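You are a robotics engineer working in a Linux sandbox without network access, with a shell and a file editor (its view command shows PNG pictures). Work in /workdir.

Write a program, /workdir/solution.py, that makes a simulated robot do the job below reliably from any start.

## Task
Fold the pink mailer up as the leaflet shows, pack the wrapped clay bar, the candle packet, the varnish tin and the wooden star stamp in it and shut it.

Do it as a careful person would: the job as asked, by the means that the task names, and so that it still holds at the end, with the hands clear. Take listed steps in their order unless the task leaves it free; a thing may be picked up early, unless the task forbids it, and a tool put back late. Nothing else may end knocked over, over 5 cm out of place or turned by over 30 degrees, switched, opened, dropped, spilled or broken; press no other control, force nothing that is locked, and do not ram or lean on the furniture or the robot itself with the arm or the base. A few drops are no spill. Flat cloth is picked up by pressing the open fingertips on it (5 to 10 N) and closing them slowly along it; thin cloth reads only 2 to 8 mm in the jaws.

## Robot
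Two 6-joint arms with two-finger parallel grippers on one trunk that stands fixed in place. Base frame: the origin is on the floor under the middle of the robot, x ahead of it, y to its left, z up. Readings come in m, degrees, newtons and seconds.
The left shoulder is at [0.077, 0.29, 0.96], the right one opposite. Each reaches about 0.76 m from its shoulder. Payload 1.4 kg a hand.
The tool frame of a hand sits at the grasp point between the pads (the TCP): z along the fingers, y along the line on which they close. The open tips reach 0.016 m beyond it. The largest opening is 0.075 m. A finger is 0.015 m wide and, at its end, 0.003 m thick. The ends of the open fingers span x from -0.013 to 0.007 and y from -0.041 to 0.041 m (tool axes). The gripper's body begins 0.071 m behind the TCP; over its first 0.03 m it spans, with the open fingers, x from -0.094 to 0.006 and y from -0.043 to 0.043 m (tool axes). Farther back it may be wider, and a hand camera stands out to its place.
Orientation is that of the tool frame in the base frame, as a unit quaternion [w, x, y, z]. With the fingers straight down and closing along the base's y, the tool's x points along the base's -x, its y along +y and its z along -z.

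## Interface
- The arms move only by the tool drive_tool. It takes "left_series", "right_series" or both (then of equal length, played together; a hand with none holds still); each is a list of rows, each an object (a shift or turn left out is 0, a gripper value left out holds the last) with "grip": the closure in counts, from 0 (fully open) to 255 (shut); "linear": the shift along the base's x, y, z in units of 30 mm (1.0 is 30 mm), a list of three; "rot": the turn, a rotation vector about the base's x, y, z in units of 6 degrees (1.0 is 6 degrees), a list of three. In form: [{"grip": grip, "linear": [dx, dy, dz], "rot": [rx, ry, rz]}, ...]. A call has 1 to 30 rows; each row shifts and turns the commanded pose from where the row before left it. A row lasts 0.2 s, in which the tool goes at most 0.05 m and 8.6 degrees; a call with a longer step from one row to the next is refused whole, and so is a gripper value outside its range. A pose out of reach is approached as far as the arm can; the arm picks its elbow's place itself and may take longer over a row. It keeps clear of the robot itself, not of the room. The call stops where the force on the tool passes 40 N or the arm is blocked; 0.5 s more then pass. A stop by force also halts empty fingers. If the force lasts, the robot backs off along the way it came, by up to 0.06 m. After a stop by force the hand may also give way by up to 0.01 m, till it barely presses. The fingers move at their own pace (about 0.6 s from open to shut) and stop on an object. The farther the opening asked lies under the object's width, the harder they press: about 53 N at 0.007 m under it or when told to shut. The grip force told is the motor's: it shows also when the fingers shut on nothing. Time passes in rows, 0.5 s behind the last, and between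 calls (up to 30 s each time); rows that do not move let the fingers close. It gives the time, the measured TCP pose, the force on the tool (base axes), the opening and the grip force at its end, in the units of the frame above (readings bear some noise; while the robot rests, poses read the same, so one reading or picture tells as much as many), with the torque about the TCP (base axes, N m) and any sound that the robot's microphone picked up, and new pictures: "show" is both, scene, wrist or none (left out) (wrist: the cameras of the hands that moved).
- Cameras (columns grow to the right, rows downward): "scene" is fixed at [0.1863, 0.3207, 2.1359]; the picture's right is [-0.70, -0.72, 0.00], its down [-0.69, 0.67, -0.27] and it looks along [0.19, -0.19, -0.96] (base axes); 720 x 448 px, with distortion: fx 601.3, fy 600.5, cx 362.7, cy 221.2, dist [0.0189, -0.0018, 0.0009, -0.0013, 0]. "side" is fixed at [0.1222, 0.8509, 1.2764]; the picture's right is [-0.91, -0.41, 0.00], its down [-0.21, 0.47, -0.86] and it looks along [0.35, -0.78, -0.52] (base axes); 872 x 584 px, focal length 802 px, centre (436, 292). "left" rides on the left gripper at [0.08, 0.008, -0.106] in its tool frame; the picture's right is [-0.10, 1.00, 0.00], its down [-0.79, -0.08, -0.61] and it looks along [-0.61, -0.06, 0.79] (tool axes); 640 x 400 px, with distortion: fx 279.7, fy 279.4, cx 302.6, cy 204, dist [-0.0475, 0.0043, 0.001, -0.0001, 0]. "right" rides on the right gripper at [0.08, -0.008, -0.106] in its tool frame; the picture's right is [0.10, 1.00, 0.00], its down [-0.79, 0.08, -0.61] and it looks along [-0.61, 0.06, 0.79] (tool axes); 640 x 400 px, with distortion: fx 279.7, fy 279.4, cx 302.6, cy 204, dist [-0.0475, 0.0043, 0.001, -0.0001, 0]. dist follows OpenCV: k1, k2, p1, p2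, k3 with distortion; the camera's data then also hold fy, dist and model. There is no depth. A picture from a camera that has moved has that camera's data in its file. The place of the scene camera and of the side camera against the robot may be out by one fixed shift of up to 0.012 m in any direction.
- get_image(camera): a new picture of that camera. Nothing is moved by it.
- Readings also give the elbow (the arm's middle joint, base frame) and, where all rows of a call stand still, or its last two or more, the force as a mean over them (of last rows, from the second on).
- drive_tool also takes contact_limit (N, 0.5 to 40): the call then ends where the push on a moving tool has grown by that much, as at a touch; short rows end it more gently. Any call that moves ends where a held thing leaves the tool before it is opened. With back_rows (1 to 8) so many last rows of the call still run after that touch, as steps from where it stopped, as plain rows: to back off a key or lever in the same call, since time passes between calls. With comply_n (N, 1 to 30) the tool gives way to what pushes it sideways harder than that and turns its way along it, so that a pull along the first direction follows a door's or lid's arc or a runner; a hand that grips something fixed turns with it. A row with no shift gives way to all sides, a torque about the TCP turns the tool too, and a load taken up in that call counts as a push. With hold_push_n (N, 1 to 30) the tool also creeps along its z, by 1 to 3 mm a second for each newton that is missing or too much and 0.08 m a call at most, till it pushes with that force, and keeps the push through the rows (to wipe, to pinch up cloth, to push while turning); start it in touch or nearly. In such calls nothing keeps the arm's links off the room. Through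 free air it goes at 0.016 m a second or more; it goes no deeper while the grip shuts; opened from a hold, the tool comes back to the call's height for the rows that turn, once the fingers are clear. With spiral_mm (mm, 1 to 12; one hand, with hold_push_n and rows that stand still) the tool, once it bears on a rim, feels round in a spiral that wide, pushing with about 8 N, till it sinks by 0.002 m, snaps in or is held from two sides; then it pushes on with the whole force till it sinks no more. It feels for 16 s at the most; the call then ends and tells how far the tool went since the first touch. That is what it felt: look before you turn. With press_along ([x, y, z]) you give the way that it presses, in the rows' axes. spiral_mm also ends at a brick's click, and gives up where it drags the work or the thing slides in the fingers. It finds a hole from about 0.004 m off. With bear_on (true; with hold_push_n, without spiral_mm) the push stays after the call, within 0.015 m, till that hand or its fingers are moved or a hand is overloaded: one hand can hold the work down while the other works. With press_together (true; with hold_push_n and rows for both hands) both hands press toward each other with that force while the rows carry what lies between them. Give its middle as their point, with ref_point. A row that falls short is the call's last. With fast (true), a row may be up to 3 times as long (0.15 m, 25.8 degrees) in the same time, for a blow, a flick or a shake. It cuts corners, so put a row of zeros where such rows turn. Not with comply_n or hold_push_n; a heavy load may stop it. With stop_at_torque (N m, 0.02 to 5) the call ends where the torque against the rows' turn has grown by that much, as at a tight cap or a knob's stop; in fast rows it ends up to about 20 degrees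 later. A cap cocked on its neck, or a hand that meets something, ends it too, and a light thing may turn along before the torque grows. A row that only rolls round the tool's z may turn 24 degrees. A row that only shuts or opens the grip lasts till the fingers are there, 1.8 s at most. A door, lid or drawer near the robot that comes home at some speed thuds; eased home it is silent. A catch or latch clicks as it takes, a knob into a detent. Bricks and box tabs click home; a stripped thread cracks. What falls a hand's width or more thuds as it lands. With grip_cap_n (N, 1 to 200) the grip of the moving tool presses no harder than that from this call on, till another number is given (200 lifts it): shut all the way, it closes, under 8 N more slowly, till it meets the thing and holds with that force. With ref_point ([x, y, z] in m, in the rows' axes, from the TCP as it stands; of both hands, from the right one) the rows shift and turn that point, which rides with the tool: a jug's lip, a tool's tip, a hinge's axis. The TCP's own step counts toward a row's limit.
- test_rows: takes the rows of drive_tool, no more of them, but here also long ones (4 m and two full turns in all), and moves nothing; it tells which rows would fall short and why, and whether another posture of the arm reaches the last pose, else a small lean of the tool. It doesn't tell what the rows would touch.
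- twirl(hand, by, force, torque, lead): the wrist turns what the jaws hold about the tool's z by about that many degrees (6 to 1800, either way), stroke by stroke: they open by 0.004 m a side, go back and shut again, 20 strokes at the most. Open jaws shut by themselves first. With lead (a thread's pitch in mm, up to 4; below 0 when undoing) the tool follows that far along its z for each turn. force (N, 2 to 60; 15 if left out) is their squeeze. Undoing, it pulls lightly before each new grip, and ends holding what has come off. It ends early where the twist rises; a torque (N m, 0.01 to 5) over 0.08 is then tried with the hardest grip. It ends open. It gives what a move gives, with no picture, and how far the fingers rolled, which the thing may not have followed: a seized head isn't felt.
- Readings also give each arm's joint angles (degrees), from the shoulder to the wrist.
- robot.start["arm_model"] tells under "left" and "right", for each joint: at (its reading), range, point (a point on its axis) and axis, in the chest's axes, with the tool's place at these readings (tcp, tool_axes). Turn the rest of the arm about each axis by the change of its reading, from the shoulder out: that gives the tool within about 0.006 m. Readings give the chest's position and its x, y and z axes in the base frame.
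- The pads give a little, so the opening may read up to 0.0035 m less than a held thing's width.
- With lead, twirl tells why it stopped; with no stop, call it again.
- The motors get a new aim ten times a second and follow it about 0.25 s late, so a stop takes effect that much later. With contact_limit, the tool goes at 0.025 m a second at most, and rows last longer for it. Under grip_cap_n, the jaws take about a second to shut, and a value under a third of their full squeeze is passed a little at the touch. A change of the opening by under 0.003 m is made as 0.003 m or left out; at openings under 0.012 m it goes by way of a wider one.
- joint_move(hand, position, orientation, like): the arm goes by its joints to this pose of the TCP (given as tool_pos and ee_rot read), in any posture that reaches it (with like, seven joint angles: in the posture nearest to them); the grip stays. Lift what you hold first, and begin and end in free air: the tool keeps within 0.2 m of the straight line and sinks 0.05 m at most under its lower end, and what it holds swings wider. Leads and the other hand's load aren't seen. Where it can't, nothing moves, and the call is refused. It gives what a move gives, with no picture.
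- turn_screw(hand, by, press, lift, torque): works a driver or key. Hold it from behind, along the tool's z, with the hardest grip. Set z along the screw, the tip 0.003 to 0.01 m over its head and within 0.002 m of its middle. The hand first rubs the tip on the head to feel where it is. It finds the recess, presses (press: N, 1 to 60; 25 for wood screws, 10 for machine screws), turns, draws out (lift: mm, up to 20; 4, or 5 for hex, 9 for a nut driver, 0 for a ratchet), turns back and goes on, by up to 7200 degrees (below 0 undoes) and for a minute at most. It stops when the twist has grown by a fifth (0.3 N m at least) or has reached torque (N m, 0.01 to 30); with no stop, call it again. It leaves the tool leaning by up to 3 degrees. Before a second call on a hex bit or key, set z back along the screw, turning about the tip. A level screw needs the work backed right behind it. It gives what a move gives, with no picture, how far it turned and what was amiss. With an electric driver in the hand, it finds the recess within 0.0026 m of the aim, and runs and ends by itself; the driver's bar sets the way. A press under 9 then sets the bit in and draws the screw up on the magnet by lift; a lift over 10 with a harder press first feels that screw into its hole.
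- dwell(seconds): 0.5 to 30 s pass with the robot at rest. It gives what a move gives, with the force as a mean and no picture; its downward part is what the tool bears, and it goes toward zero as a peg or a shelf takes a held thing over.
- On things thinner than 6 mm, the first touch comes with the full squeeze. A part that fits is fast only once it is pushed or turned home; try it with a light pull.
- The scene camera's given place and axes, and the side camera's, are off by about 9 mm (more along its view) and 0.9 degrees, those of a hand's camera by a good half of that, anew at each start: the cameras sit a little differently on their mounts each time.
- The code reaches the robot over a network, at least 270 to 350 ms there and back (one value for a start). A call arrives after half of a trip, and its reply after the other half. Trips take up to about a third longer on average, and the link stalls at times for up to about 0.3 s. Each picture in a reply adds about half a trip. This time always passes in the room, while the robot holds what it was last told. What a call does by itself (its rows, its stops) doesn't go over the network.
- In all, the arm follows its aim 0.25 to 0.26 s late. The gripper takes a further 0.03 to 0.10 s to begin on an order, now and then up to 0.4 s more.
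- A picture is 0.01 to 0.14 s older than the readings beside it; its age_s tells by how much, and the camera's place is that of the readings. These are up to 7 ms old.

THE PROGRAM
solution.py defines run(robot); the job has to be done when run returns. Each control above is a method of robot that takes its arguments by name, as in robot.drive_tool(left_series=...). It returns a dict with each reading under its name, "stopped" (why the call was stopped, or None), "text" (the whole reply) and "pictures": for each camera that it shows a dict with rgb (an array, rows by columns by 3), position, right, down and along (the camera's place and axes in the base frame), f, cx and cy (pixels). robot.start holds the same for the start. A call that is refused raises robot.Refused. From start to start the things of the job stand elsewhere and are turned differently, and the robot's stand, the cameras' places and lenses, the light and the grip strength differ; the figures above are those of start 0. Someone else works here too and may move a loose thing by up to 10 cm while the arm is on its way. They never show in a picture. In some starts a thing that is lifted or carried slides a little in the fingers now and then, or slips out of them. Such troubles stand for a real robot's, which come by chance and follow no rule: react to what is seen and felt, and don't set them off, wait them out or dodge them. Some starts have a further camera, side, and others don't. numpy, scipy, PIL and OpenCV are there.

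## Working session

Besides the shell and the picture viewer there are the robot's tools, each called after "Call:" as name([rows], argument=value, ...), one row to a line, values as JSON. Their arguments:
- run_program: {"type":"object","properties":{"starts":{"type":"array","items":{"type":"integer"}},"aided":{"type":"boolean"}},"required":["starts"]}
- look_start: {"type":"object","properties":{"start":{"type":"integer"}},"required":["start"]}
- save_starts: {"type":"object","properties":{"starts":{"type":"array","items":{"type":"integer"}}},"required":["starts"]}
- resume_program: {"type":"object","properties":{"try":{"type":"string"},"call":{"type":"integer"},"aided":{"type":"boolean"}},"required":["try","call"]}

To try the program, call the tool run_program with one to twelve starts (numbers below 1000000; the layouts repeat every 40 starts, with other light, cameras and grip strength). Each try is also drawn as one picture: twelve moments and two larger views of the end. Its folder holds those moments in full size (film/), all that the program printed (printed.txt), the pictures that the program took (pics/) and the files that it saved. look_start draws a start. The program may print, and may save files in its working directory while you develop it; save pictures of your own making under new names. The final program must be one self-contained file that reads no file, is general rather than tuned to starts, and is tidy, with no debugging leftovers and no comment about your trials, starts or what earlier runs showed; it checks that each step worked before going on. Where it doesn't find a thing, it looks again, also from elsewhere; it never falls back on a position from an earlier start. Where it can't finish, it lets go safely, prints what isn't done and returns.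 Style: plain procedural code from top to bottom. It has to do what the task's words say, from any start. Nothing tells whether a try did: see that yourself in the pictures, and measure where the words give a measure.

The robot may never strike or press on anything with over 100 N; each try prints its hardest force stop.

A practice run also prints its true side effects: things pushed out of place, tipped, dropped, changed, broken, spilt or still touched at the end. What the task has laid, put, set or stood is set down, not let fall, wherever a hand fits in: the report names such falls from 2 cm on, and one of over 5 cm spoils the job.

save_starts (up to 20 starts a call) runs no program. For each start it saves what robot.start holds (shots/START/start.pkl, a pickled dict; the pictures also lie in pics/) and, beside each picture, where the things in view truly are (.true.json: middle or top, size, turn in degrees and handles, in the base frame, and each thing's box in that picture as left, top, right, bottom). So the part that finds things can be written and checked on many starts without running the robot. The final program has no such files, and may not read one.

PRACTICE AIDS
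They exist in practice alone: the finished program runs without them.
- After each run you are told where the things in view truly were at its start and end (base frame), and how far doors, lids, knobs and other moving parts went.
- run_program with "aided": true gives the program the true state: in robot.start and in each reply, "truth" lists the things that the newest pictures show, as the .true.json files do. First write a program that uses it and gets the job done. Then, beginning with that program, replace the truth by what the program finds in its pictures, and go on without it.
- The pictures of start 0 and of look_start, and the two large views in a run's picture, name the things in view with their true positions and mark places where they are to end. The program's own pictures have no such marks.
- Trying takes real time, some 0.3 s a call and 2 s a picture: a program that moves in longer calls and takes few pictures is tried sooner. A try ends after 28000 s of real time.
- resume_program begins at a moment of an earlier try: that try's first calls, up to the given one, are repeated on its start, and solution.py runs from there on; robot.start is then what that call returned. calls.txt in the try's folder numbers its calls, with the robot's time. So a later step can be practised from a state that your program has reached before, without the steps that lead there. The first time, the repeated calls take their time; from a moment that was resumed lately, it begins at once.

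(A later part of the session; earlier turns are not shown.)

Call:
run_program(starts=[116,117,119,154,120,122,124,126,127,128,131,135], aided=true)

```text
start 116: the program ran to its end; ended at 1238 s after 627 calls; force stops 0; side effects: none; picture: runs/094_start116/film.png
truly, at the start (base frame, m): pink mailer middle [0.445, 0.007, 0.741], turned -113.0 degrees; wrapped clay bar middle [0.461, 0.266, 0.749], turned 21.0 degrees; pink mailer inside top [0.449, 0.006, 0.743], turned -113.0 degrees; candle packet middle [0.573, 0.275, 0.749], turned -92.0 degrees; varnish tin middle [0.458, -0.342, 0.749], turned -175.0 degrees; wooden star stamp middle [0.537, -0.373, 0.749], turned -170.0 degrees; pink mailer right inner wall middle [0.372, -0.166, 0.741], turned to 0.0 degrees (shut 90.0, open 0.0); pink mailer right wall top middle [0.385, -0.137, 0.741], turned to 0.0 degrees (shut 90.0, open 0.0); pink mailer right outer wall middle [0.398, -0.106, 0.741], turned to -0.0 degrees (shut 90.0, open 0.0); pink mailer right front ear middle [0.323, -0.066, 0.741], turned to -0.0 degrees (shut 90.0, open 0.0); pink mailer right back ear middle [0.479, -0.132, 0.741], turned to 0.0 degrees (shut 90.0, open 0.0); pink mailer front wall middle [0.366, 0.04, 0.741], turned to 0.0 degrees (shut 90.0, open 0.0); pink mailer right lid wing middle [0.563, -0.155, 0.741], turned to 0.0 degrees (shut 90.0, open 0.0); pink mailer back wall middle [0.525, -0.026, 0.741], turned to -0.0 degrees (shut 90.0, open 0.0); pink mailer lid middle [0.602, -0.059, 0.741], turned to -0.0 degrees (shut 90.0, open 0.0); roller hand crank middle [0.494, 0.638, 0.761], turned -82.0 degrees
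truly, at the end (base frame, m): pink mailer middle [0.426, 0.001, 0.741], turned -67.0 degrees; wrapped clay bar middle [0.434, 0.038, 0.752], turned 113.0 degrees; pink mailer inside top [0.43, 0.003, 0.743], turned -67.0 degrees; candle packet middle [0.395, 0.02, 0.752], turned -73.0 degrees; varnish tin middle [0.464, -0.03, 0.752], turned -151.0 degrees; wooden star stamp middle [0.42, -0.048, 0.752], turned -158.0 degrees; roller hand crank middle [0.494, 0.638, 0.761], turned -82.0 degrees
truly, parts that move: pink mailer right inner wall turns from 90 (shut) to 0 (open) degrees: 0 at the start, 0 to 106.8 on the way, 90.1 at the end; pink mailer right wall top turns from 90 (shut) to 0 (open) degrees: 0 at the start, -0.1 to 99.4 on the way, 89.2 at the end; pink mailer right outer wall turns from 90 (shut) to 0 (open) degrees: -0 at the start, -0 to 90.4 on the way, 89.5 at the end; pink mailer right front ear turns from 90 (shut) to 0 (open) degrees: -0 at the start, -14.2 to 172 on the way, 89.5 at the end; pink mailer right back ear turns from 90 (shut) to 0 (open) degrees: 0 at the start, -2 to 149.8 on the way, 89.5 at the end; pink mailer front wall turns from 90 (shut) to 0 (open) degrees: 0 at the start, -1.1 to 141.7 on the way, 89.4 at the end; pink mailer right lid wing turns from 90 (shut) to 0 (open) degrees: 0 at the start, 0 to 172 on the way, 99.8 at the end; pink mailer back wall turns from 90 (shut) to 0 (open) degrees: -0 at the start, -0 to 141.5 on the way, 90.9 at the end

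start 117: the program ran to its end; ended at 1306 s after 693 calls; force stops 0; side effects: none; picture: runs/094_start117/film.png
truly, at the start (base frame, m): pink mailer middle [0.352, 0.039, 0.741], turned -115.0 degrees; wrapped clay bar middle [0.574, 0.283, 0.749], turned -67.0 degrees; pink mailer inside top [0.355, 0.038, 0.743], turned -115.0 degrees; candle packet middle [0.55, 0.151, 0.749], turned -158.0 degrees; varnish tin middle [0.555, -0.249, 0.749], turned -146.0 degrees; wooden star stamp middle [0.377, -0.251, 0.749], turned 18.0 degrees; pink mailer right back ear middle [0.381, -0.1, 0.741], turned to 0.0 degrees (shut 90.0, open 0.0); pink mailer right inner wall middle [0.273, -0.132, 0.741], turned to 0.0 degrees (shut 90.0, open 0.0); pink mailer right wall top middle [0.287, -0.102, 0.741], turned to 0.0 degrees (shut 90.0, open 0.0); pink mailer right lid wing middle [0.464, -0.126, 0.741], turned to 0.0 degrees (shut 90.0, open 0.0); pink mailer right outer wall middle [0.3, -0.072, 0.741], turned to -0.0 degrees (shut 90.0, open 0.0); pink mailer back wall middle [0.43, 0.003, 0.741], turned to -0.0 degrees (shut 90.0, open 0.0); pink mailer right front ear middle [0.227, -0.03, 0.741], turned to -0.0 degrees (shut 90.0, open 0.0); pink mailer lid middle [0.507, -0.032, 0.741], turned to -0.0 degrees (shut 90.0, open 0.0); pink mailer tuck flap middle [0.58, -0.065, 0.741], turned to -0.0 degrees (shut 90.0, open 0.0); pink mailer front wall middle [0.274, 0.075, 0.741], turned to 0.0 degrees (shut 90.0, open 0.0)
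truly, at the end (base frame, m): pink mailer middle [0.441, 0.001, 0.741], turned -69.0 degrees; wrapped clay bar middle [0.449, 0.036, 0.752], turned 111.0 degrees; pink mailer inside top [0.445, 0.002, 0.743], turned -69.0 degrees; candle packet middle [0.408, 0.022, 0.752], turned -72.0 degrees; varnish tin middle [0.476, -0.032, 0.752], turned -76.0 degrees; wooden star stamp middle [0.429, -0.05, 0.752], turned 110.0 degrees
truly, parts that move: pink mailer right back ear turns from 90 (shut) to 0 (open) degrees: 0 at the start, -0.8 to 146.3 on the way, 89.5 at the end; pink mailer right inner wall turns from 90 (shut) to 0 (open) degrees: 0 at the start, 0 to 108.9 on the way, 90.9 at the end; pink mailer right wall top turns from 90 (shut) to 0 (open) degrees: 0 at the start, 0 to 99.4 on the way, 88.4 at the end; pink mailer right lid wing turns from 90 (shut) to 0 (open) degrees: 0 at the start, 0 to 172 on the way, 99.8 at the end; pink mailer right outer wall turns from 90 (shut) to 0 (open) degrees: -0 at the start, -0 to 90.4 on the way, 89.5 at the end; pink mailer back wall turns from 90 (shut) to 0 (open) degrees: -0 at the start, -0 to 140.4 on the way, 90.9 at the end; pink mailer right front ear turns from 90 (shut) to 0 (open) degrees: -0 at the start, -1.2 to 172 on the way, 89.5 at the end; pink mailer lid turns from 90 (shut) to 0 (open) degrees: -0 at the start, -60.3 to 91.5 on the way, 91.5 at the end

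start 119: the program ran to its end; ended at 1373 s after 710 calls; force stops 0; side effects: none; picture: runs/094_start119/film.png
truly, at the start (base frame, m): pink mailer middle [0.428, -0.127, 0.741], turned -115.0 degrees; wrapped clay bar middle [0.478, 0.19, 0.749], turned 25.0 degrees; pink mailer inside top [0.432, -0.129, 0.743], turned -115.0 degrees; candle packet middle [0.674, 0.135, 0.749], turned 34.0 degrees; varnish tin middle [0.369, -0.522, 0.749], turned -155.0 degrees; wooden star stamp middle [0.514, -0.424, 0.749], turned -38.0 degrees; roller hand crank middle [0.494, 0.539, 0.761], turned -82.0 degrees; pink mailer right inner wall middle [0.347, -0.297, 0.741], turned to 0.0 degrees (shut 90.0, open 0.0); pink mailer right wall top middle [0.361, -0.267, 0.741], turned to 0.0 degrees (shut 90.0, open 0.0); roller side plate middle [0.61, 0.569, 0.758], turned -90.0 degrees; pink mailer right outer wall middle [0.375, -0.238, 0.741], turned to -0.0 degrees (shut 90.0, open 0.0); cheek rest middle [0.61, 0.565, 0.746], turned -90.0 degrees; pink mailer right front ear middle [0.302, -0.194, 0.741], turned to -0.0 degrees (shut 90.0, open 0.0); pink mailer right back ear middle [0.455, -0.267, 0.741], turned to 0.0 degrees (shut 90.0, open 0.0); pink mailer left front ear middle [0.401, 0.013, 0.741], turned to -0.0 degrees (shut 90.0, open 0.0)
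truly, at the end (base frame, m): pink mailer middle [0.439, -0.001, 0.741], turned -70.0 degrees; wrapped clay bar middle [0.449, 0.037, 0.752], turned 109.0 degrees; pink mailer inside top [0.442, 0.0, 0.743], turned -70.0 degrees; candle packet middle [0.406, 0.021, 0.752], turned 106.0 degrees; varnish tin middle [0.469, -0.037, 0.752], turned -94.0 degrees; wooden star stamp middle [0.425, -0.054, 0.752], turned 21.0 degrees; pink mailer right wall top middle [0.469, -0.086, 0.801], turned to 88.9 degrees (shut 90.0, open 0.0); pink mailer right outer wall middle [0.471, -0.089, 0.771], turned to 89.5 degrees (shut 90.0, open 0.0); pink mailer right back ear middle [0.499, -0.075, 0.769], turned to 89.5 degrees (shut 90.0, open 0.0); pink mailer right inner wall middle [0.468, -0.082, 0.772], turned to 90.4 degrees (shut 90.0, open 0.0); pink mailer right lid wing middle [0.466, -0.074, 0.777], turned to 99.9 degrees (shut 90.0, open 0.0); pink mailer right front ear middle [0.439, -0.097, 0.77], turned to 89.5 degrees (shut 90.0, open 0.0); pink mailer lid middle [0.439, -0.001, 0.798], turned to 91.5 degrees (shut 90.0, open 0.0); pink mailer back wall middle [0.491, 0.018, 0.771], turned to 90.9 degrees (shut 90.0, open 0.0); pink mailer tuck flap middle [0.388, -0.019, 0.77], turned to 88.1 degrees (shut 90.0, open 0.0); pink mailer front wall middle [0.385, -0.021, 0.771], turned to 89.4 degrees (shut 90.0, open 0.0)
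truly, parts that move: pink mailer right inner wall turns from 90 (shut) to 0 (open) degrees: 0 at the start, 0 to 108.5 on the way, 90.4 at the end; pink mailer right wall top turns from 90 (shut) to 0 (open) degrees: 0 at the start, 0 to 99.4 on the way, 88.9 at the end; pink mailer right outer wall turns from 90 (shut) to 0 (open) degrees: -0 at the start, -0 to 90.4 on the way, 89.5 at the end; pink mailer right front ear turns from 90 (shut) to 0 (open) degrees: -0 at the start, -10.1 to 172 on the way, 89.5 at the end; pink mailer right back ear turns from 90 (shut) to 0 (open) degrees: 0 at the start, -0.8 to 146.5 on the way, 89.5 at the end; pink mailer left front ear turns from 90 (shut) to 0 (open) degrees: -0 at the start, -10.1 to 172 on the way, 89.5 at the end; pink mailer right lid wing turns from 90 (shut) to 0 (open) degrees: 0 at the start, 0 to 172 on the way, 99.9 at the end; pink mailer front wall turns from 90 (shut) to 0 (open) degrees: 0 at the start, -0.1 to 142.2 on the way, 89.4 at the end

start 154: the program ran to its end; ended at 1007 s after 503 calls; force stops 0; side effects: kit box right front ear is still touched; kit box right back ear is still touched; kit box front is still touched; picture: runs/094_start154/film.png
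truly, at the start (base frame, m): pink mailer middle [0.398, -0.14, 0.741], turned 112.0 degrees; wrapped clay bar middle [0.228, 0.063, 0.749], turned 17.0 degrees; pink mailer inside top [0.394, -0.141, 0.743], turned 112.0 degrees; candle packet middle [0.425, 0.251, 0.749], turned 96.0 degrees; varnish tin middle [0.399, -0.43, 0.749], turned 113.0 degrees; wooden star stamp middle [0.258, -0.416, 0.749], turned 106.0 degrees; pink mailer left back ear middle [0.361, -0.278, 0.741], turned to 0.0 degrees (shut 90.0, open 0.0); pink mailer right inner wall middle [0.328, 0.035, 0.741], turned to 0.0 degrees (shut 90.0, open 0.0); pink mailer right wall top middle [0.34, 0.005, 0.741], turned to 0.0 degrees (shut 90.0, open 0.0); pink mailer right back ear middle [0.277, -0.064, 0.741], turned to 0.0 degrees (shut 90.0, open 0.0); pink mailer right outer wall middle [0.352, -0.026, 0.741], turned to -0.0 degrees (shut 90.0, open 0.0); pink mailer left wall top middle [0.455, -0.285, 0.741], turned to 0.0 degrees (shut 90.0, open 0.0); pink mailer left outer wall middle [0.443, -0.254, 0.741], turned to -0.0 degrees (shut 90.0, open 0.0); pink mailer left inner wall middle [0.467, -0.315, 0.741], turned to 0.0 degrees (shut 90.0, open 0.0); pink mailer left lid wing middle [0.277, -0.299, 0.741], turned to 0.0 degrees (shut 90.0, open 0.0); pink mailer right lid wing middle [0.2, -0.107, 0.741], turned to 0.0 degrees (shut 90.0, open 0.0)
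truly, at the end (base frame, m): pink mailer middle [0.417, 0.0, 0.741], turned -90.0 degrees; wrapped clay bar middle [0.258, 0.381, 0.749], turned -23.0 degrees; pink mailer inside top [0.421, 0.0, 0.743], turned -90.0 degrees; candle packet middle [0.42, 0.38, 0.749], turned 147.0 degrees; varnish tin middle [0.399, -0.43, 0.749], turned 113.0 degrees; wooden star stamp middle [0.258, -0.416, 0.749], turned 106.0 degrees; pink mailer right front ear middle [0.384, -0.089, 0.77], turned to 93.0 degrees (shut 90.0, open 0.0); pink mailer right outer wall middle [0.416, -0.122, 0.751], turned to 17.8 degrees (shut 90.0, open 0.0); pink mailer right back ear middle [0.451, -0.089, 0.773], turned to 92.9 degrees (shut 90.0, open 0.0); pink mailer left front ear middle [0.386, 0.091, 0.77], turned to 87.8 degrees (shut 90.0, open 0.0); pink mailer front wall middle [0.36, 0.0, 0.771], turned to 89.1 degrees (shut 90.0, open 0.0); pink mailer right wall top middle [0.416, -0.153, 0.759], turned to -17.2 degrees (shut 90.0, open 0.0); pink mailer left outer wall middle [0.418, 0.117, 0.759], turned to 35.6 degrees (shut 90.0, open 0.0); pink mailer right inner wall middle [0.415, -0.186, 0.76], turned to -0.0 degrees (shut 90.0, open 0.0); pink mailer left back ear middle [0.453, 0.092, 0.773], turned to 82.7 degrees (shut 90.0, open 0.0); pink mailer left wall top middle [0.418, 0.144, 0.778], turned to 0.7 degrees (shut 90.0, open 0.0)
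truly, parts that move: pink mailer left back ear turns from 90 (shut) to 0 (open) degrees: 0 at the start, -10.5 to 157.1 on the way, 82.7 at the end; pink mailer right inner wall turns from 90 (shut) to 0 (open) degrees: 0 at the start, -13.6 to 8 on the way, -0 at the end; pink mailer right wall top turns from 90 (shut) to 0 (open) degrees: 0 at the start, -41.9 to 9 on the way, -17.2 at the end; pink mailer right back ear turns from 90 (shut) to 0 (open) degrees: 0 at the start, -4.9 to 155.8 on the way, 92.9 at the end; pink mailer right outer wall turns from 90 (shut) to 0 (open) degrees: -0 at the start, -0 to 87.2 on the way, 17.8 at the end; pink mailer left wall top turns from 90 (shut) to 0 (open) degrees: 0 at the start, -0.2 to 8.4 on the way, 0.7 at the end; pink mailer left outer wall turns from 90 (shut) to 0 (open) degrees: -0 at the start, -0 to 87.6 on the way, 35.6 at the end; pink mailer left inner wall turns from 90 (shut) to 0 (open) degrees: 0 at the start, -0.1 to 7.4 on the way, 0.8 at the end

start 120: the program ran to its end; ended at 1027 s after 516 calls; force stops 0; side effects: none; picture: runs/094_start120/film.png
truly, at the start (base frame, m): pink mailer middle [0.428, 0.015, 0.741], turned -51.0 degrees; wrapped clay bar middle [0.538, 0.466, 0.749], turned -46.0 degrees; pink mailer inside top [0.431, 0.018, 0.743], turned -51.0 degrees; candle packet middle [0.451, 0.301, 0.749], turned -18.0 degrees; varnish tin middle [0.582, -0.219, 0.749], turned -3.0 degrees; wooden star stamp middle [0.405, -0.34, 0.749], turned -125.0 degrees; pink mailer left wall top middle [0.33, 0.136, 0.741], turned to 0.0 degrees (shut 90.0, open 0.0); pink mailer left inner wall middle [0.309, 0.161, 0.741], turned to 0.0 degrees (shut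 90.0, open 0.0); pink mailer left outer wall middle [0.351, 0.111, 0.741], turned to -0.0 degrees (shut 90.0, open 0.0); pink mailer left front ear middle [0.29, 0.051, 0.741], turned to -0.0 degrees (shut 90.0, open 0.0); pink mailer left back ear middle [0.421, 0.158, 0.741], turned to 0.0 degrees (shut 90.0, open 0.0); pink mailer front wall middle [0.362, -0.039, 0.741], turned to 0.0 degrees (shut 90.0, open 0.0); pink mailer back wall middle [0.495, 0.07, 0.741], turned to -0.0 degrees (shut 90.0, open 0.0); pink mailer left lid wing middle [0.495, 0.204, 0.741], turned to 0.0 degrees (shut 90.0, open 0.0); pink mailer lid middle [0.56, 0.123, 0.741], turned to -0.0 degrees (shut 90.0, open 0.0); pink mailer right front ear middle [0.436, -0.127, 0.741], turned to -0.0 degrees (shut 90.0, open 0.0)
truly, at the end (base frame, m): pink mailer middle [0.432, 0.016, 0.741], turned -89.0 degrees; wrapped clay bar middle [0.45, 0.048, 0.752], turned -89.0 degrees; pink mailer inside top [0.436, 0.016, 0.743], turned -89.0 degrees; candle packet middle [0.408, 0.384, 0.749], turned 58.0 degrees; varnish tin middle [0.498, -0.393, 0.749], turned 17.0 degrees; wooden star stamp middle [0.405, -0.34, 0.749], turned -125.0 degrees; roller hand crank middle [0.494, 0.739, 0.761], turned -82.0 degrees
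truly, parts that move: pink mailer left wall top turns from 90 (shut) to 0 (open) degrees: 0 at the start, 0 to 99.4 on the way, 88.5 at the end; pink mailer left inner wall turns from 90 (shut) to 0 (open) degrees: 0 at the start, 0 to 109.1 on the way, 90.8 at the end; pink mailer left outer wall turns from 90 (shut) to 0 (open) degrees: -0 at the start, -0 to 90.4 on the way, 89.5 at the end; pink mailer left front ear turns from 90 (shut) to 0 (open) degrees: -0 at the start, -13.5 to 172 on the way, 89.5 at the end; pink mailer left back ear turns from 90 (shut) to 0 (open) degrees: 0 at the start, -3.3 to 149.1 on the way, 89.5 at the end; pink mailer front wall turns from 90 (shut) to 0 (open) degrees: 0 at the start, 0 to 141.3 on the way, 89.3 at the end; pink mailer back wall turns from 90 (shut) to 0 (open) degrees: -0 at the start, -0 to 141.7 on the way, 89.1 at the end; pink mailer left lid wing turns from 90 (shut) to 0 (open) degrees: 0 at the start, 0 to 0.1 on the way, 0 at the end

start 122: the program ran to its end; ended at 1344 s after 690 calls; force stops 0; side effects: none; picture: runs/094_start122/film.png
truly, at the start (base frame, m): pink mailer middle [0.474, 0.039, 0.741], turned -58.0 degrees; wrapped clay bar middle [0.413, 0.441, 0.749], turned 101.0 degrees; pink mailer inside top [0.477, 0.041, 0.743], turned -58.0 degrees; candle packet middle [0.723, 0.311, 0.749], turned 90.0 degrees; varnish tin middle [0.378, -0.139, 0.749], turned 5.0 degrees; wooden star stamp middle [0.47, -0.213, 0.749], turned -57.0 degrees; pink mailer left inner wall middle [0.375, 0.199, 0.741], turned to 0.0 degrees (shut 90.0, open 0.0); pink mailer left wall top middle [0.392, 0.171, 0.741], turned to 0.0 degrees (shut 90.0, open 0.0); pink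 mailer left outer wall middle [0.409, 0.144, 0.741], turned to -0.0 degrees (shut 90.0, open 0.0); pink mailer left front ear middle [0.342, 0.092, 0.741], turned to -0.0 degrees (shut 90.0, open 0.0); pink mailer left back ear middle [0.486, 0.181, 0.741], turned to 0.0 degrees (shut 90.0, open 0.0); pink mailer front wall middle [0.401, -0.006, 0.741], turned to 0.0 degrees (shut 90.0, open 0.0); pink mailer left lid wing middle [0.565, 0.217, 0.741], turned to 0.0 degrees (shut 90.0, open 0.0); pink mailer back wall middle [0.547, 0.084, 0.741], turned to -0.0 degrees (shut 90.0, open 0.0); pink mailer lid middle [0.619, 0.129, 0.741], turned to -0.0 degrees (shut 90.0, open 0.0); pink mailer right front ear middle [0.462, -0.103, 0.741], turned to -0.0 degrees (shut 90.0, open 0.0)
truly, at the end (base frame, m): pink mailer middle [0.425, 0.0, 0.741], turned -69.0 degrees; wrapped clay bar middle [0.432, 0.038, 0.752], turned 111.0 degrees; pink mailer inside top [0.429, 0.001, 0.743], turned -69.0 degrees; candle packet middle [0.393, 0.015, 0.752], turned 102.0 degrees; varnish tin middle [0.462, -0.033, 0.752], turned 44.0 degrees; wooden star stamp middle [0.412, -0.053, 0.752], turned -70.0 degrees
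truly, parts that move: pink mailer left inner wall turns from 90 (shut) to 0 (open) degrees: 0 at the start, 0 to 106.7 on the way, 90 at the end; pink mailer left wall top turns from 90 (shut) to 0 (open) degrees: 0 at the start, -0.1 to 98.7 on the way, 89.3 at the end; pink mailer left outer wall turns from 90 (shut) to 0 (open) degrees: -0 at the start, -0 to 90.4 on the way, 89.5 at the end; pink mailer left front ear turns from 90 (shut) to 0 (open) degrees: -0 at the start, -17 to 172 on the way, 89.5 at the end; pink mailer left back ear turns from 90 (shut) to 0 (open) degrees: 0 at the start, -7.4 to 151.4 on the way, 89.5 at the end; pink mailer front wall turns from 90 (shut) to 0 (open) degrees: 0 at the start, 0 to 142.7 on the way, 89.4 at the end; pink mailer left lid wing turns from 90 (shut) to 0 (open) degrees: 0 at the start, 0 to 172 on the way, 103.3 at the end; pink mailer back wall turns from 90 (shut) to 0 (open) degrees: -0 at the start, -0 to 141.1 on the way, 90.9 at the end

start 124: the program ran to its end; ended at 1206 s after 630 calls; force stops 0; side effects: none; picture: runs/094_start124/film.png
truly, at the start (base frame, m): pink mailer middle [0.41, -0.037, 0.741], turned 63.0 degrees; wrapped clay bar middle [0.353, 0.265, 0.749], turned 21.0 degrees; pink mailer inside top [0.406, -0.035, 0.743], turned 63.0 degrees; candle packet middle [0.61, 0.219, 0.749], turned 9.0 degrees; varnish tin middle [0.341, -0.347, 0.749], turned -115.0 degrees; wooden star stamp middle [0.435, -0.264, 0.749], turned -101.0 degrees; pink mailer left back ear middle [0.283, -0.102, 0.741], turned to 0.0 degrees (shut 90.0, open 0.0); pink mailer left outer wall middle [0.355, -0.147, 0.741], turned to -0.0 degrees (shut 90.0, open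 0.0); pink mailer left wall top middle [0.34, -0.176, 0.741], turned to 0.0 degrees (shut 90.0, open 0.0); pink mailer left inner wall middle [0.326, -0.205, 0.741], turned to 0.0 degrees (shut 90.0, open 0.0); pink mailer left lid wing middle [0.21, -0.053, 0.741], turned to 0.0 degrees (shut 90.0, open 0.0); pink mailer left front ear middle [0.434, -0.177, 0.741], turned to -0.0 degrees (shut 90.0, open 0.0); pink mailer back wall middle [0.333, 0.002, 0.741], turned to -0.0 degrees (shut 90.0, open 0.0); pink mailer lid middle [0.257, 0.039, 0.741], turned to -0.0 degrees (shut 90.0, open 0.0); pink mailer right lid wing middle [0.303, 0.133, 0.741], turned to 0.0 degrees (shut 90.0, open 0.0); pink mailer tuck flap middle [0.185, 0.075, 0.741], turned to -0.0 degrees (shut 90.0, open 0.0)
truly, at the end (base frame, m): pink mailer middle [0.43, 0.001, 0.741], turned -69.0 degrees; wrapped clay bar middle [0.437, 0.037, 0.752], turned 111.0 degrees; pink mailer inside top [0.434, 0.002, 0.743], turned -69.0 degrees; candle packet middle [0.394, 0.017, 0.752], turned 108.0 degrees; varnish tin middle [0.467, -0.032, 0.752], turned -81.0 degrees; wooden star stamp middle [0.42, -0.051, 0.752], turned -70.0 degrees; roller hand crank middle [0.394, 0.689, 0.761], turned -82.0 degrees; roller side plate middle [0.51, 0.719, 0.758], turned -90.0 degrees; cheek rest middle [0.51, 0.715, 0.746], turned -90.0 degrees
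truly, parts that move: pink mailer left back ear turns from 90 (shut) to 0 (open) degrees: 0 at the start, -8 to 151.1 on the way, 89.5 at the end; pink mailer left outer wall turns from 90 (shut) to 0 (open) degrees: -0 at the start, -0 to 90.4 on the way, 89.5 at the end; pink mailer left wall top turns from 90 (shut) to 0 (open) degrees: 0 at the start, 0 to 99.5 on the way, 87.9 at the end; pink mailer left inner wall turns from 90 (shut) to 0 (open) degrees: 0 at the start, 0 to 110.9 on the way, 91.4 at the end; pink mailer left lid wing turns from 90 (shut) to 0 (open) degrees: 0 at the start, 0 to 172 on the way, 103.3 at the end; pink mailer left front ear turns from 90 (shut) to 0 (open) degrees: -0 at the start, -18.2 to 172 on the way, 89.5 at the end; pink mailer back wall turns from 90 (shut) to 0 (open) degrees: -0 at the start, -0 to 141.3 on the way, 90.9 at the end; pink mailer lid turns from 90 (shut) to 0 (open) degrees: -0 at the start, -62.4 to 91.5 on the way, 91.5 at the end

start 126: the program ran to its end; ended at 1289 s after 644 calls; force stops 0; side effects: none; picture: runs/094_start126/film.png
truly, at the start (base frame, m): pink mailer middle [0.388, -0.106, 0.741], turned 23.0 degrees; wrapped clay bar middle [0.363, 0.335, 0.749], turned -86.0 degrees; pink mailer inside top [0.386, -0.102, 0.743], turned 23.0 degrees; candle packet middle [0.545, 0.309, 0.749], turned 72.0 degrees; varnish tin middle [0.278, -0.306, 0.749], turned 33.0 degrees; wooden star stamp middle [0.548, -0.264, 0.749], turned -162.0 degrees; pink mailer left front ear middle [0.315, -0.228, 0.741], turned to -0.0 degrees (shut 90.0, open 0.0); pink mailer left outer wall middle [0.275, -0.154, 0.741], turned to -0.0 degrees (shut 90.0, open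 0.0); pink mailer front wall middle [0.421, -0.185, 0.741], turned to 0.0 degrees (shut 90.0, open 0.0); pink mailer left wall top middle [0.244, -0.166, 0.741], turned to -0.0 degrees (shut 90.0, open 0.0); pink mailer left inner wall middle [0.214, -0.179, 0.741], turned to 0.0 degrees (shut 90.0, open 0.0); pink mailer left back ear middle [0.249, -0.072, 0.741], turned to 0.0 degrees (shut 90.0, open 0.0); pink mailer tuck flap middle [0.29, 0.126, 0.741], turned to -0.0 degrees (shut 90.0, open 0.0); pink mailer back wall middle [0.354, -0.026, 0.741], turned to -0.0 degrees (shut 90.0, open 0.0); pink mailer lid middle [0.322, 0.051, 0.741], turned to -0.0 degrees (shut 90.0, open 0.0); pink mailer left lid wing middle [0.226, 0.012, 0.741], turned to 0.0 degrees (shut 90.0, open 0.0)
truly, at the end (base frame, m): pink mailer middle [0.424, 0.0, 0.741], turned -69.0 degrees; wrapped clay bar middle [0.427, 0.036, 0.752], turned -69.0 degrees; pink mailer inside top [0.428, 0.001, 0.743], turned -69.0 degrees; candle packet middle [0.384, 0.019, 0.752], turned 111.0 degrees; varnish tin middle [0.455, -0.036, 0.752], turned 162.0 degrees; wooden star stamp middle [0.41, -0.052, 0.752], turned -159.0 degrees; roller hand crank middle [0.394, 0.689, 0.761], turned -82.0 degrees; roller side plate middle [0.51, 0.719, 0.758], turned -90.0 degrees; cheek rest middle [0.51, 0.715, 0.746], turned -90.0 degrees
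truly, parts that move: pink mailer left front ear turns from 90 (shut) to 0 (open) degrees: -0 at the start, -17.9 to 172 on the way, 89.5 at the end; pink mailer left outer wall turns from 90 (shut) to 0 (open) degrees: -0 at the start, -0.1 to 90.4 on the way, 89.5 at the end; pink mailer front wall turns from 90 (shut) to 0 (open) degrees: 0 at the start, 0 to 143 on the way, 89.4 at the end; pink mailer left wall top turns from 90 (shut) to 0 (open) degrees: -0 at the start, -0.1 to 99.3 on the way, 88.5 at the end; pink mailer left inner wall turns from 90 (shut) to 0 (open) degrees: 0 at the start, 0 to 106.3 on the way, 90.8 at the end; pink mailer left back ear turns from 90 (shut) to 0 (open) degrees: 0 at the start, -7.8 to 150.7 on the way, 89.5 at the end; pink mailer tuck flap turns from 90 (shut) to 0 (open) degrees: -0 at the start, -4 to 133.6 on the way, 88.1 at the end; pink mailer back wall turns from 90 (shut) to 0 (open) degrees: -0 at the start, -0 to 141.3 on the way, 90.9 at the end

start 127: the program ran to its end; ended at 1025 s after 510 calls; force stops 0; side effects: kit box front is still touched; kit box left front ear is still touched; kit box left back ear is still touched; picture: runs/094_start127/film.png
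truly, at the start (base frame, m): pink mailer middle [0.463, -0.025, 0.741], turned -67.0 degrees; wrapped clay bar middle [0.423, 0.234, 0.749], turned -115.0 degrees; pink mailer inside top [0.467, -0.024, 0.743], turned -67.0 degrees; candle packet middle [0.564, 0.243, 0.749], turned -63.0 degrees; varnish tin middle [0.596, -0.267, 0.749], turned 80.0 degrees; wooden star stamp middle [0.538, -0.339, 0.749], turned 146.0 degrees; pink mailer left front ear middle [0.341, 0.048, 0.741], turned to -0.0 degrees (shut 90.0, open 0.0); pink mailer left wall top middle [0.403, 0.119, 0.741], turned to 0.0 degrees (shut 90.0, open 0.0); pink mailer left outer wall middle [0.416, 0.088, 0.741], turned to -0.0 degrees (shut 90.0, open 0.0); pink mailer left inner wall middle [0.39, 0.148, 0.741], turned to 0.0 degrees (shut 90.0, open 0.0); pink mailer front wall middle [0.384, -0.058, 0.741], turned to 0.0 degrees (shut 90.0, open 0.0); pink mailer right front ear middle [0.43, -0.164, 0.741], turned to -0.0 degrees (shut 90.0, open 0.0); pink mailer left back ear middle [0.497, 0.113, 0.741], turned to 0.0 degrees (shut 90.0, open 0.0); pink mailer back wall middle [0.543, 0.008, 0.741], turned to -0.0 degrees (shut 90.0, open 0.0); pink mailer right outer wall middle [0.511, -0.139, 0.741], turned to -0.0 degrees (shut 90.0, open 0.0); pink mailer right wall top middle [0.523, -0.169, 0.741], turned to 0.0 degrees (shut 90.0, open 0.0)
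truly, at the end (base frame, m): pink mailer middle [0.419, -0.008, 0.741], turned -89.0 degrees; wrapped clay bar middle [0.402, 0.387, 0.749], turned -121.0 degrees; pink mailer inside top [0.423, -0.008, 0.743], turned -89.0 degrees; candle packet middle [0.522, 0.372, 0.749], turned 54.0 degrees; varnish tin middle [0.421, -0.369, 0.749], turned 113.0 degrees; wooden star stamp middle [0.538, -0.339, 0.749], turned 146.0 degrees; pink mailer left outer wall middle [0.416, 0.113, 0.751], turned to 19.6 degrees (shut 90.0, open 0.0); pink mailer left back ear middle [0.47, 0.085, 0.779], turned to 84.6 degrees (shut 90.0, open 0.0); pink mailer right front ear middle [0.389, -0.101, 0.77], turned to 85.6 degrees (shut 90.0, open 0.0); pink mailer left front ear middle [0.384, 0.086, 0.77], turned to 77.7 degrees (shut 90.0, open 0.0); pink mailer left wall top middle [0.415, 0.144, 0.763], turned to 0.6 degrees (shut 90.0, open 0.0); pink mailer front wall middle [0.362, -0.01, 0.771], turned to 88.7 degrees (shut 90.0, open 0.0); pink mailer left inner wall middle [0.414, 0.174, 0.774], turned to 0.7 degrees (shut 90.0, open 0.0); pink mailer right outer wall middle [0.422, -0.127, 0.758], turned to 32.8 degrees (shut 90.0, open 0.0); pink mailer right wall top middle [0.422, -0.154, 0.775], turned to 0.8 degrees (shut 90.0, open 0.0); pink mailer back wall middle [0.493, -0.007, 0.765], turned to 53.2 degrees (shut 90.0, open 0.0)
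truly, parts that move: pink mailer left front ear turns from 90 (shut) to 0 (open) degrees: -0 at the start, -20.7 to 172 on the way, 77.7 at the end; pink mailer left wall top turns from 90 (shut) to 0 (open) degrees: 0 at the start, 0 to 7.9 on the way, 0.6 at the end; pink mailer left outer wall turns from 90 (shut) to 0 (open) degrees: -0 at the start, -0 to 89.5 on the way, 19.6 at the end; pink mailer left inner wall turns from 90 (shut) to 0 (open) degrees: 0 at the start, 0 to 7 on the way, 0.7 at the end; pink mailer front wall turns from 90 (shut) to 0 (open) degrees: 0 at the start, 0 to 144.1 on the way, 88.7 at the end; pink mailer right front ear turns from 90 (shut) to 0 (open) degrees: -0 at the start, -20.7 to 172 on the way, 85.6 at the end; pink mailer left back ear turns from 90 (shut) to 0 (open) degrees: 0 at the start, -9.7 to 150.2 on the way, 84.6 at the end; pink mailer back wall turns from 90 (shut) to 0 (open) degrees: -0 at the start, -0 to 142.3 on the way, 53.2 at the end

start 128: the program ran to its end; ended at 1298 s after 641 calls; force stops 0; side effects: none; picture: runs/094_start128/film.png
truly, at the start (base frame, m): pink mailer middle [0.372, -0.091, 0.741], turned -84.0 degrees; wrapped clay bar middle [0.271, 0.173, 0.749], turned 40.0 degrees; pink mailer inside top [0.376, -0.09, 0.743], turned -84.0 degrees; candle packet middle [0.559, 0.143, 0.749], turned -90.0 degrees; varnish tin middle [0.474, -0.372, 0.749], turned 0.0 degrees; wooden star stamp middle [0.4, -0.418, 0.749], turned -36.0 degrees; pink mailer left front ear middle [0.277, 0.015, 0.741], turned to -0.0 degrees (shut 90.0, open 0.0); pink mailer right inner wall middle [0.391, -0.278, 0.741], turned to 0.0 degrees (shut 90.0, open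 0.0); pink mailer right wall top middle [0.388, -0.246, 0.741], turned to 0.0 degrees (shut 90.0, open 0.0); pink mailer right outer wall middle [0.385, -0.213, 0.741], turned to -0.0 degrees (shut 90.0, open 0.0); pink mailer left outer wall middle [0.36, 0.032, 0.741], turned to -0.0 degrees (shut 90.0, open 0.0); pink mailer left wall top middle [0.357, 0.065, 0.741], turned to 0.0 degrees (shut 90.0, open 0.0); pink mailer right front ear middle [0.3, -0.213, 0.741], turned to -0.0 degrees (shut 90.0, open 0.0); pink mailer left inner wall middle [0.353, 0.097, 0.741], turned to 0.0 degrees (shut 90.0, open 0.0); pink mailer front wall middle [0.287, -0.099, 0.741], turned to 0.0 degrees (shut 90.0, open 0.0); pink mailer right back ear middle [0.468, -0.196, 0.741], turned to 0.0 degrees (shut 90.0, open 0.0)
truly, at the end (base frame, m): pink mailer middle [0.434, -0.002, 0.741], turned -69.0 degrees; wrapped clay bar middle [0.44, 0.034, 0.752], turned 112.0 degrees; pink mailer inside top [0.437, 0.0, 0.743], turned -69.0 degrees; candle packet middle [0.401, 0.016, 0.752], turned 106.0 degrees; varnish tin middle [0.472, -0.035, 0.752], turned 37.0 degrees; wooden star stamp middle [0.422, -0.054, 0.752], turned 22.0 degrees; roller side plate middle [0.51, 0.619, 0.758], turned -90.0 degrees; cheek rest middle [0.51, 0.615, 0.746], turned -90.0 degrees
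truly, parts that move: pink mailer left front ear turns from 90 (shut) to 0 (open) degrees: -0 at the start, -18.9 to 172 on the way, 89.5 at the end; pink mailer right inner wall turns from 90 (shut) to 0 (open) degrees: 0 at the start, 0 to 110.5 on the way, 91.9 at the end; pink mailer right wall top turns from 90 (shut) to 0 (open) degrees: 0 at the start, 0 to 99.3 on the way, 87.4 at the end; pink mailer right outer wall turns from 90 (shut) to 0 (open) degrees: -0 at the start, -0 to 90.4 on the way, 89.5 at the end; pink mailer left outer wall turns from 90 (shut) to 0 (open) degrees: -0 at the start, -0 to 90.4 on the way, 89.5 at the end; pink mailer left wall top turns from 90 (shut) to 0 (open) degrees: 0 at the start, 0 to 99.5 on the way, 89.3 at the end; pink mailer right front ear turns from 90 (shut) to 0 (open) degrees: -0 at the start, -18.9 to 172 on the way, 89.5 at the end; pink mailer left inner wall turns from 90 (shut) to 0 (open) degrees: 0 at the start, 0 to 107.4 on the way, 90 at the end

start 131: the program ran to its end; ended at 1278 s after 650 calls; force stops 0; side effects: none; picture: runs/094_start131/film.png
truly, at the start (base frame, m): pink mailer middle [0.493, -0.138, 0.741], turned 87.0 degrees; wrapped clay bar middle [0.379, 0.175, 0.749], turned 127.0 degrees; pink mailer inside top [0.49, -0.137, 0.743], turned 87.0 degrees; candle packet middle [0.479, 0.272, 0.749], turned -157.0 degrees; varnish tin middle [0.663, -0.32, 0.749], turned -81.0 degrees; wooden star stamp middle [0.607, -0.402, 0.749], turned 90.0 degrees; pink mailer right lid wing middle [0.328, -0.025, 0.741], turned to 0.0 degrees (shut 90.0, open 0.0); pink mailer right back ear middle [0.415, -0.018, 0.741], turned to 0.0 degrees (shut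 90.0, open 0.0); pink mailer right inner wall middle [0.503, 0.05, 0.741], turned to 0.0 degrees (shut 90.0, open 0.0); pink mailer right wall top middle [0.502, 0.018, 0.741], turned to 0.0 degrees (shut 90.0, open 0.0); pink mailer right outer wall middle [0.5, -0.015, 0.741], turned to -0.0 degrees (shut 90.0, open 0.0); pink mailer lid middle [0.323, -0.129, 0.741], turned to -0.0 degrees (shut 90.0, open 0.0); pink mailer tuck flap middle [0.243, -0.125, 0.741], turned to -0.0 degrees (shut 90.0, open 0.0); pink mailer back wall middle [0.407, -0.133, 0.741], turned to -0.0 degrees (shut 90.0, open 0.0); pink mailer left lid wing middle [0.317, -0.232, 0.741], turned to 0.0 degrees (shut 90.0, open 0.0); pink mailer right front ear middle [0.584, -0.027, 0.741], turned to -0.0 degrees (shut 90.0, open 0.0)
truly, at the end (base frame, m): pink mailer middle [0.425, -0.005, 0.741], turned -69.0 degrees; wrapped clay bar middle [0.439, 0.03, 0.752], turned -69.0 degrees; pink mailer inside top [0.429, -0.004, 0.743], turned -69.0 degrees; candle packet middle [0.397, 0.012, 0.752], turned -75.0 degrees; varnish tin middle [0.46, -0.039, 0.752], turned -12.0 degrees; wooden star stamp middle [0.417, -0.057, 0.752], turned 111.0 degrees; roller hand crank middle [0.494, 0.689, 0.761], turned -82.0 degrees
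truly, parts that move: pink mailer right lid wing turns from 90 (shut) to 0 (open) degrees: 0 at the start, 0 to 172 on the way, 99.8 at the end; pink mailer right back ear turns from 90 (shut) to 0 (open) degrees: 0 at the start, -0.7 to 150.8 on the way, 89.5 at the end; pink mailer right inner wall turns from 90 (shut) to 0 (open) degrees: 0 at the start, 0 to 110.7 on the way, 92.4 at the end; pink mailer right wall top turns from 90 (shut) to 0 (open) degrees: 0 at the start, -0.1 to 95.6 on the way, 86.9 at the end; pink mailer right outer wall turns from 90 (shut) to 0 (open) degrees: -0 at the start, -0 to 90.5 on the way, 89.5 at the end; pink mailer lid turns from 90 (shut) to 0 (open) degrees: -0 at the start, -60.6 to 91.5 on the way, 91.5 at the end; pink mailer tuck flap turns from 90 (shut) to 0 (open) degrees: -0 at the start, -4 to 133.2 on the way, 88.1 at the end; pink mailer back wall turns from 90 (shut) to 0 (open) degrees: -0 at the start, -0.1 to 140.1 on the way, 90.9 at the end

start 135: the program ran to its end; ended at 1255 s after 625 calls; force stops 0; side effects: none; picture: runs/094_start135/film.png
truly, at the start (base frame, m): pink mailer middle [0.39, -0.274, 0.741], turned 24.0 degrees; wrapped clay bar middle [0.324, 0.112, 0.749], turned 21.0 degrees; pink mailer inside top [0.388, -0.271, 0.743], turned 24.0 degrees; candle packet middle [0.575, 0.046, 0.749], turned 67.0 degrees; varnish tin middle [0.375, -0.479, 0.749], turned -137.0 degrees; wooden star stamp middle [0.279, -0.484, 0.749], turned -40.0 degrees; pink mailer left front ear middle [0.319, -0.398, 0.741], turned to -0.0 degrees (shut 90.0, open 0.0); pink mailer tuck flap middle [0.289, -0.044, 0.741], turned to -0.0 degrees (shut 90.0, open 0.0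); pink mailer left outer wall middle [0.277, -0.324, 0.741], turned to -0.0 degrees (shut 90.0, open 0.0); pink mailer front wall middle [0.424, -0.353, 0.741], turned to 0.0 degrees (shut 90.0, open 0.0); pink mailer left wall top middle [0.247, -0.337, 0.741], turned to -0.0 degrees (shut 90.0, open 0.0); pink mailer lid middle [0.321, -0.118, 0.741], turned to -0.0 degrees (shut 90.0, open 0.0); pink mailer left inner wall middle [0.218, -0.35, 0.741], turned to 0.0 degrees (shut 90.0, open 0.0); pink mailer left lid wing middle [0.226, -0.159, 0.741], turned to 0.0 degrees (shut 90.0, open 0.0); pink mailer right lid wing middle [0.416, -0.076, 0.741], turned to 0.0 degrees (shut 90.0, open 0.0); pink mailer left back ear middle [0.251, -0.243, 0.741], turned to 0.0 degrees (shut 90.0, open 0.0)
truly, at the end (base frame, m): pink mailer middle [0.42, -0.009, 0.741], turned -70.0 degrees; wrapped clay bar middle [0.43, 0.027, 0.752], turned 110.0 degrees; pink mailer inside top [0.423, -0.007, 0.743], turned -70.0 degrees; candle packet middle [0.389, 0.009, 0.752], turned 107.0 degrees; varnish tin middle [0.452, -0.043, 0.752], turned -84.0 degrees; wooden star stamp middle [0.406, -0.058, 0.752], turned -71.0 degrees; roller side plate middle [0.51, 0.569, 0.758], turned -90.0 degrees; cheek rest middle [0.51, 0.565, 0.746], turned -90.0 degrees
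truly, parts that move: pink mailer left front ear turns from 90 (shut) to 0 (open) degrees: -0 at the start, -19.5 to 172 on the way, 89.5 at the end; pink mailer tuck flap turns from 90 (shut) to 0 (open) degrees: -0 at the start, -3.5 to 138.2 on the way, 88.1 at the end; pink mailer left outer wall turns from 90 (shut) to 0 (open) degrees: -0 at the start, -0 to 90.4 on the way, 89.5 at the end; pink mailer front wall turns from 90 (shut) to 0 (open) degrees: 0 at the start, 0 to 143.6 on the way, 89.4 at the end; pink mailer left wall top turns from 90 (shut) to 0 (open) degrees: -0 at the start, -0.1 to 99.3 on the way, 89.7 at the end; pink mailer lid turns from 90 (shut) to 0 (open) degrees: -0 at the start, -59.7 to 91.5 on the way, 91.4 at the end; pink mailer left inner wall turns from 90 (shut) to 0 (open) degrees: 0 at the start, 0 to 108.8 on the way, 89.6 at the end; pink mailer left lid wing turns from 90 (shut) to 0 (open) degrees: 0 at the start, 0 to 172 on the way, 103.2 at the end
```

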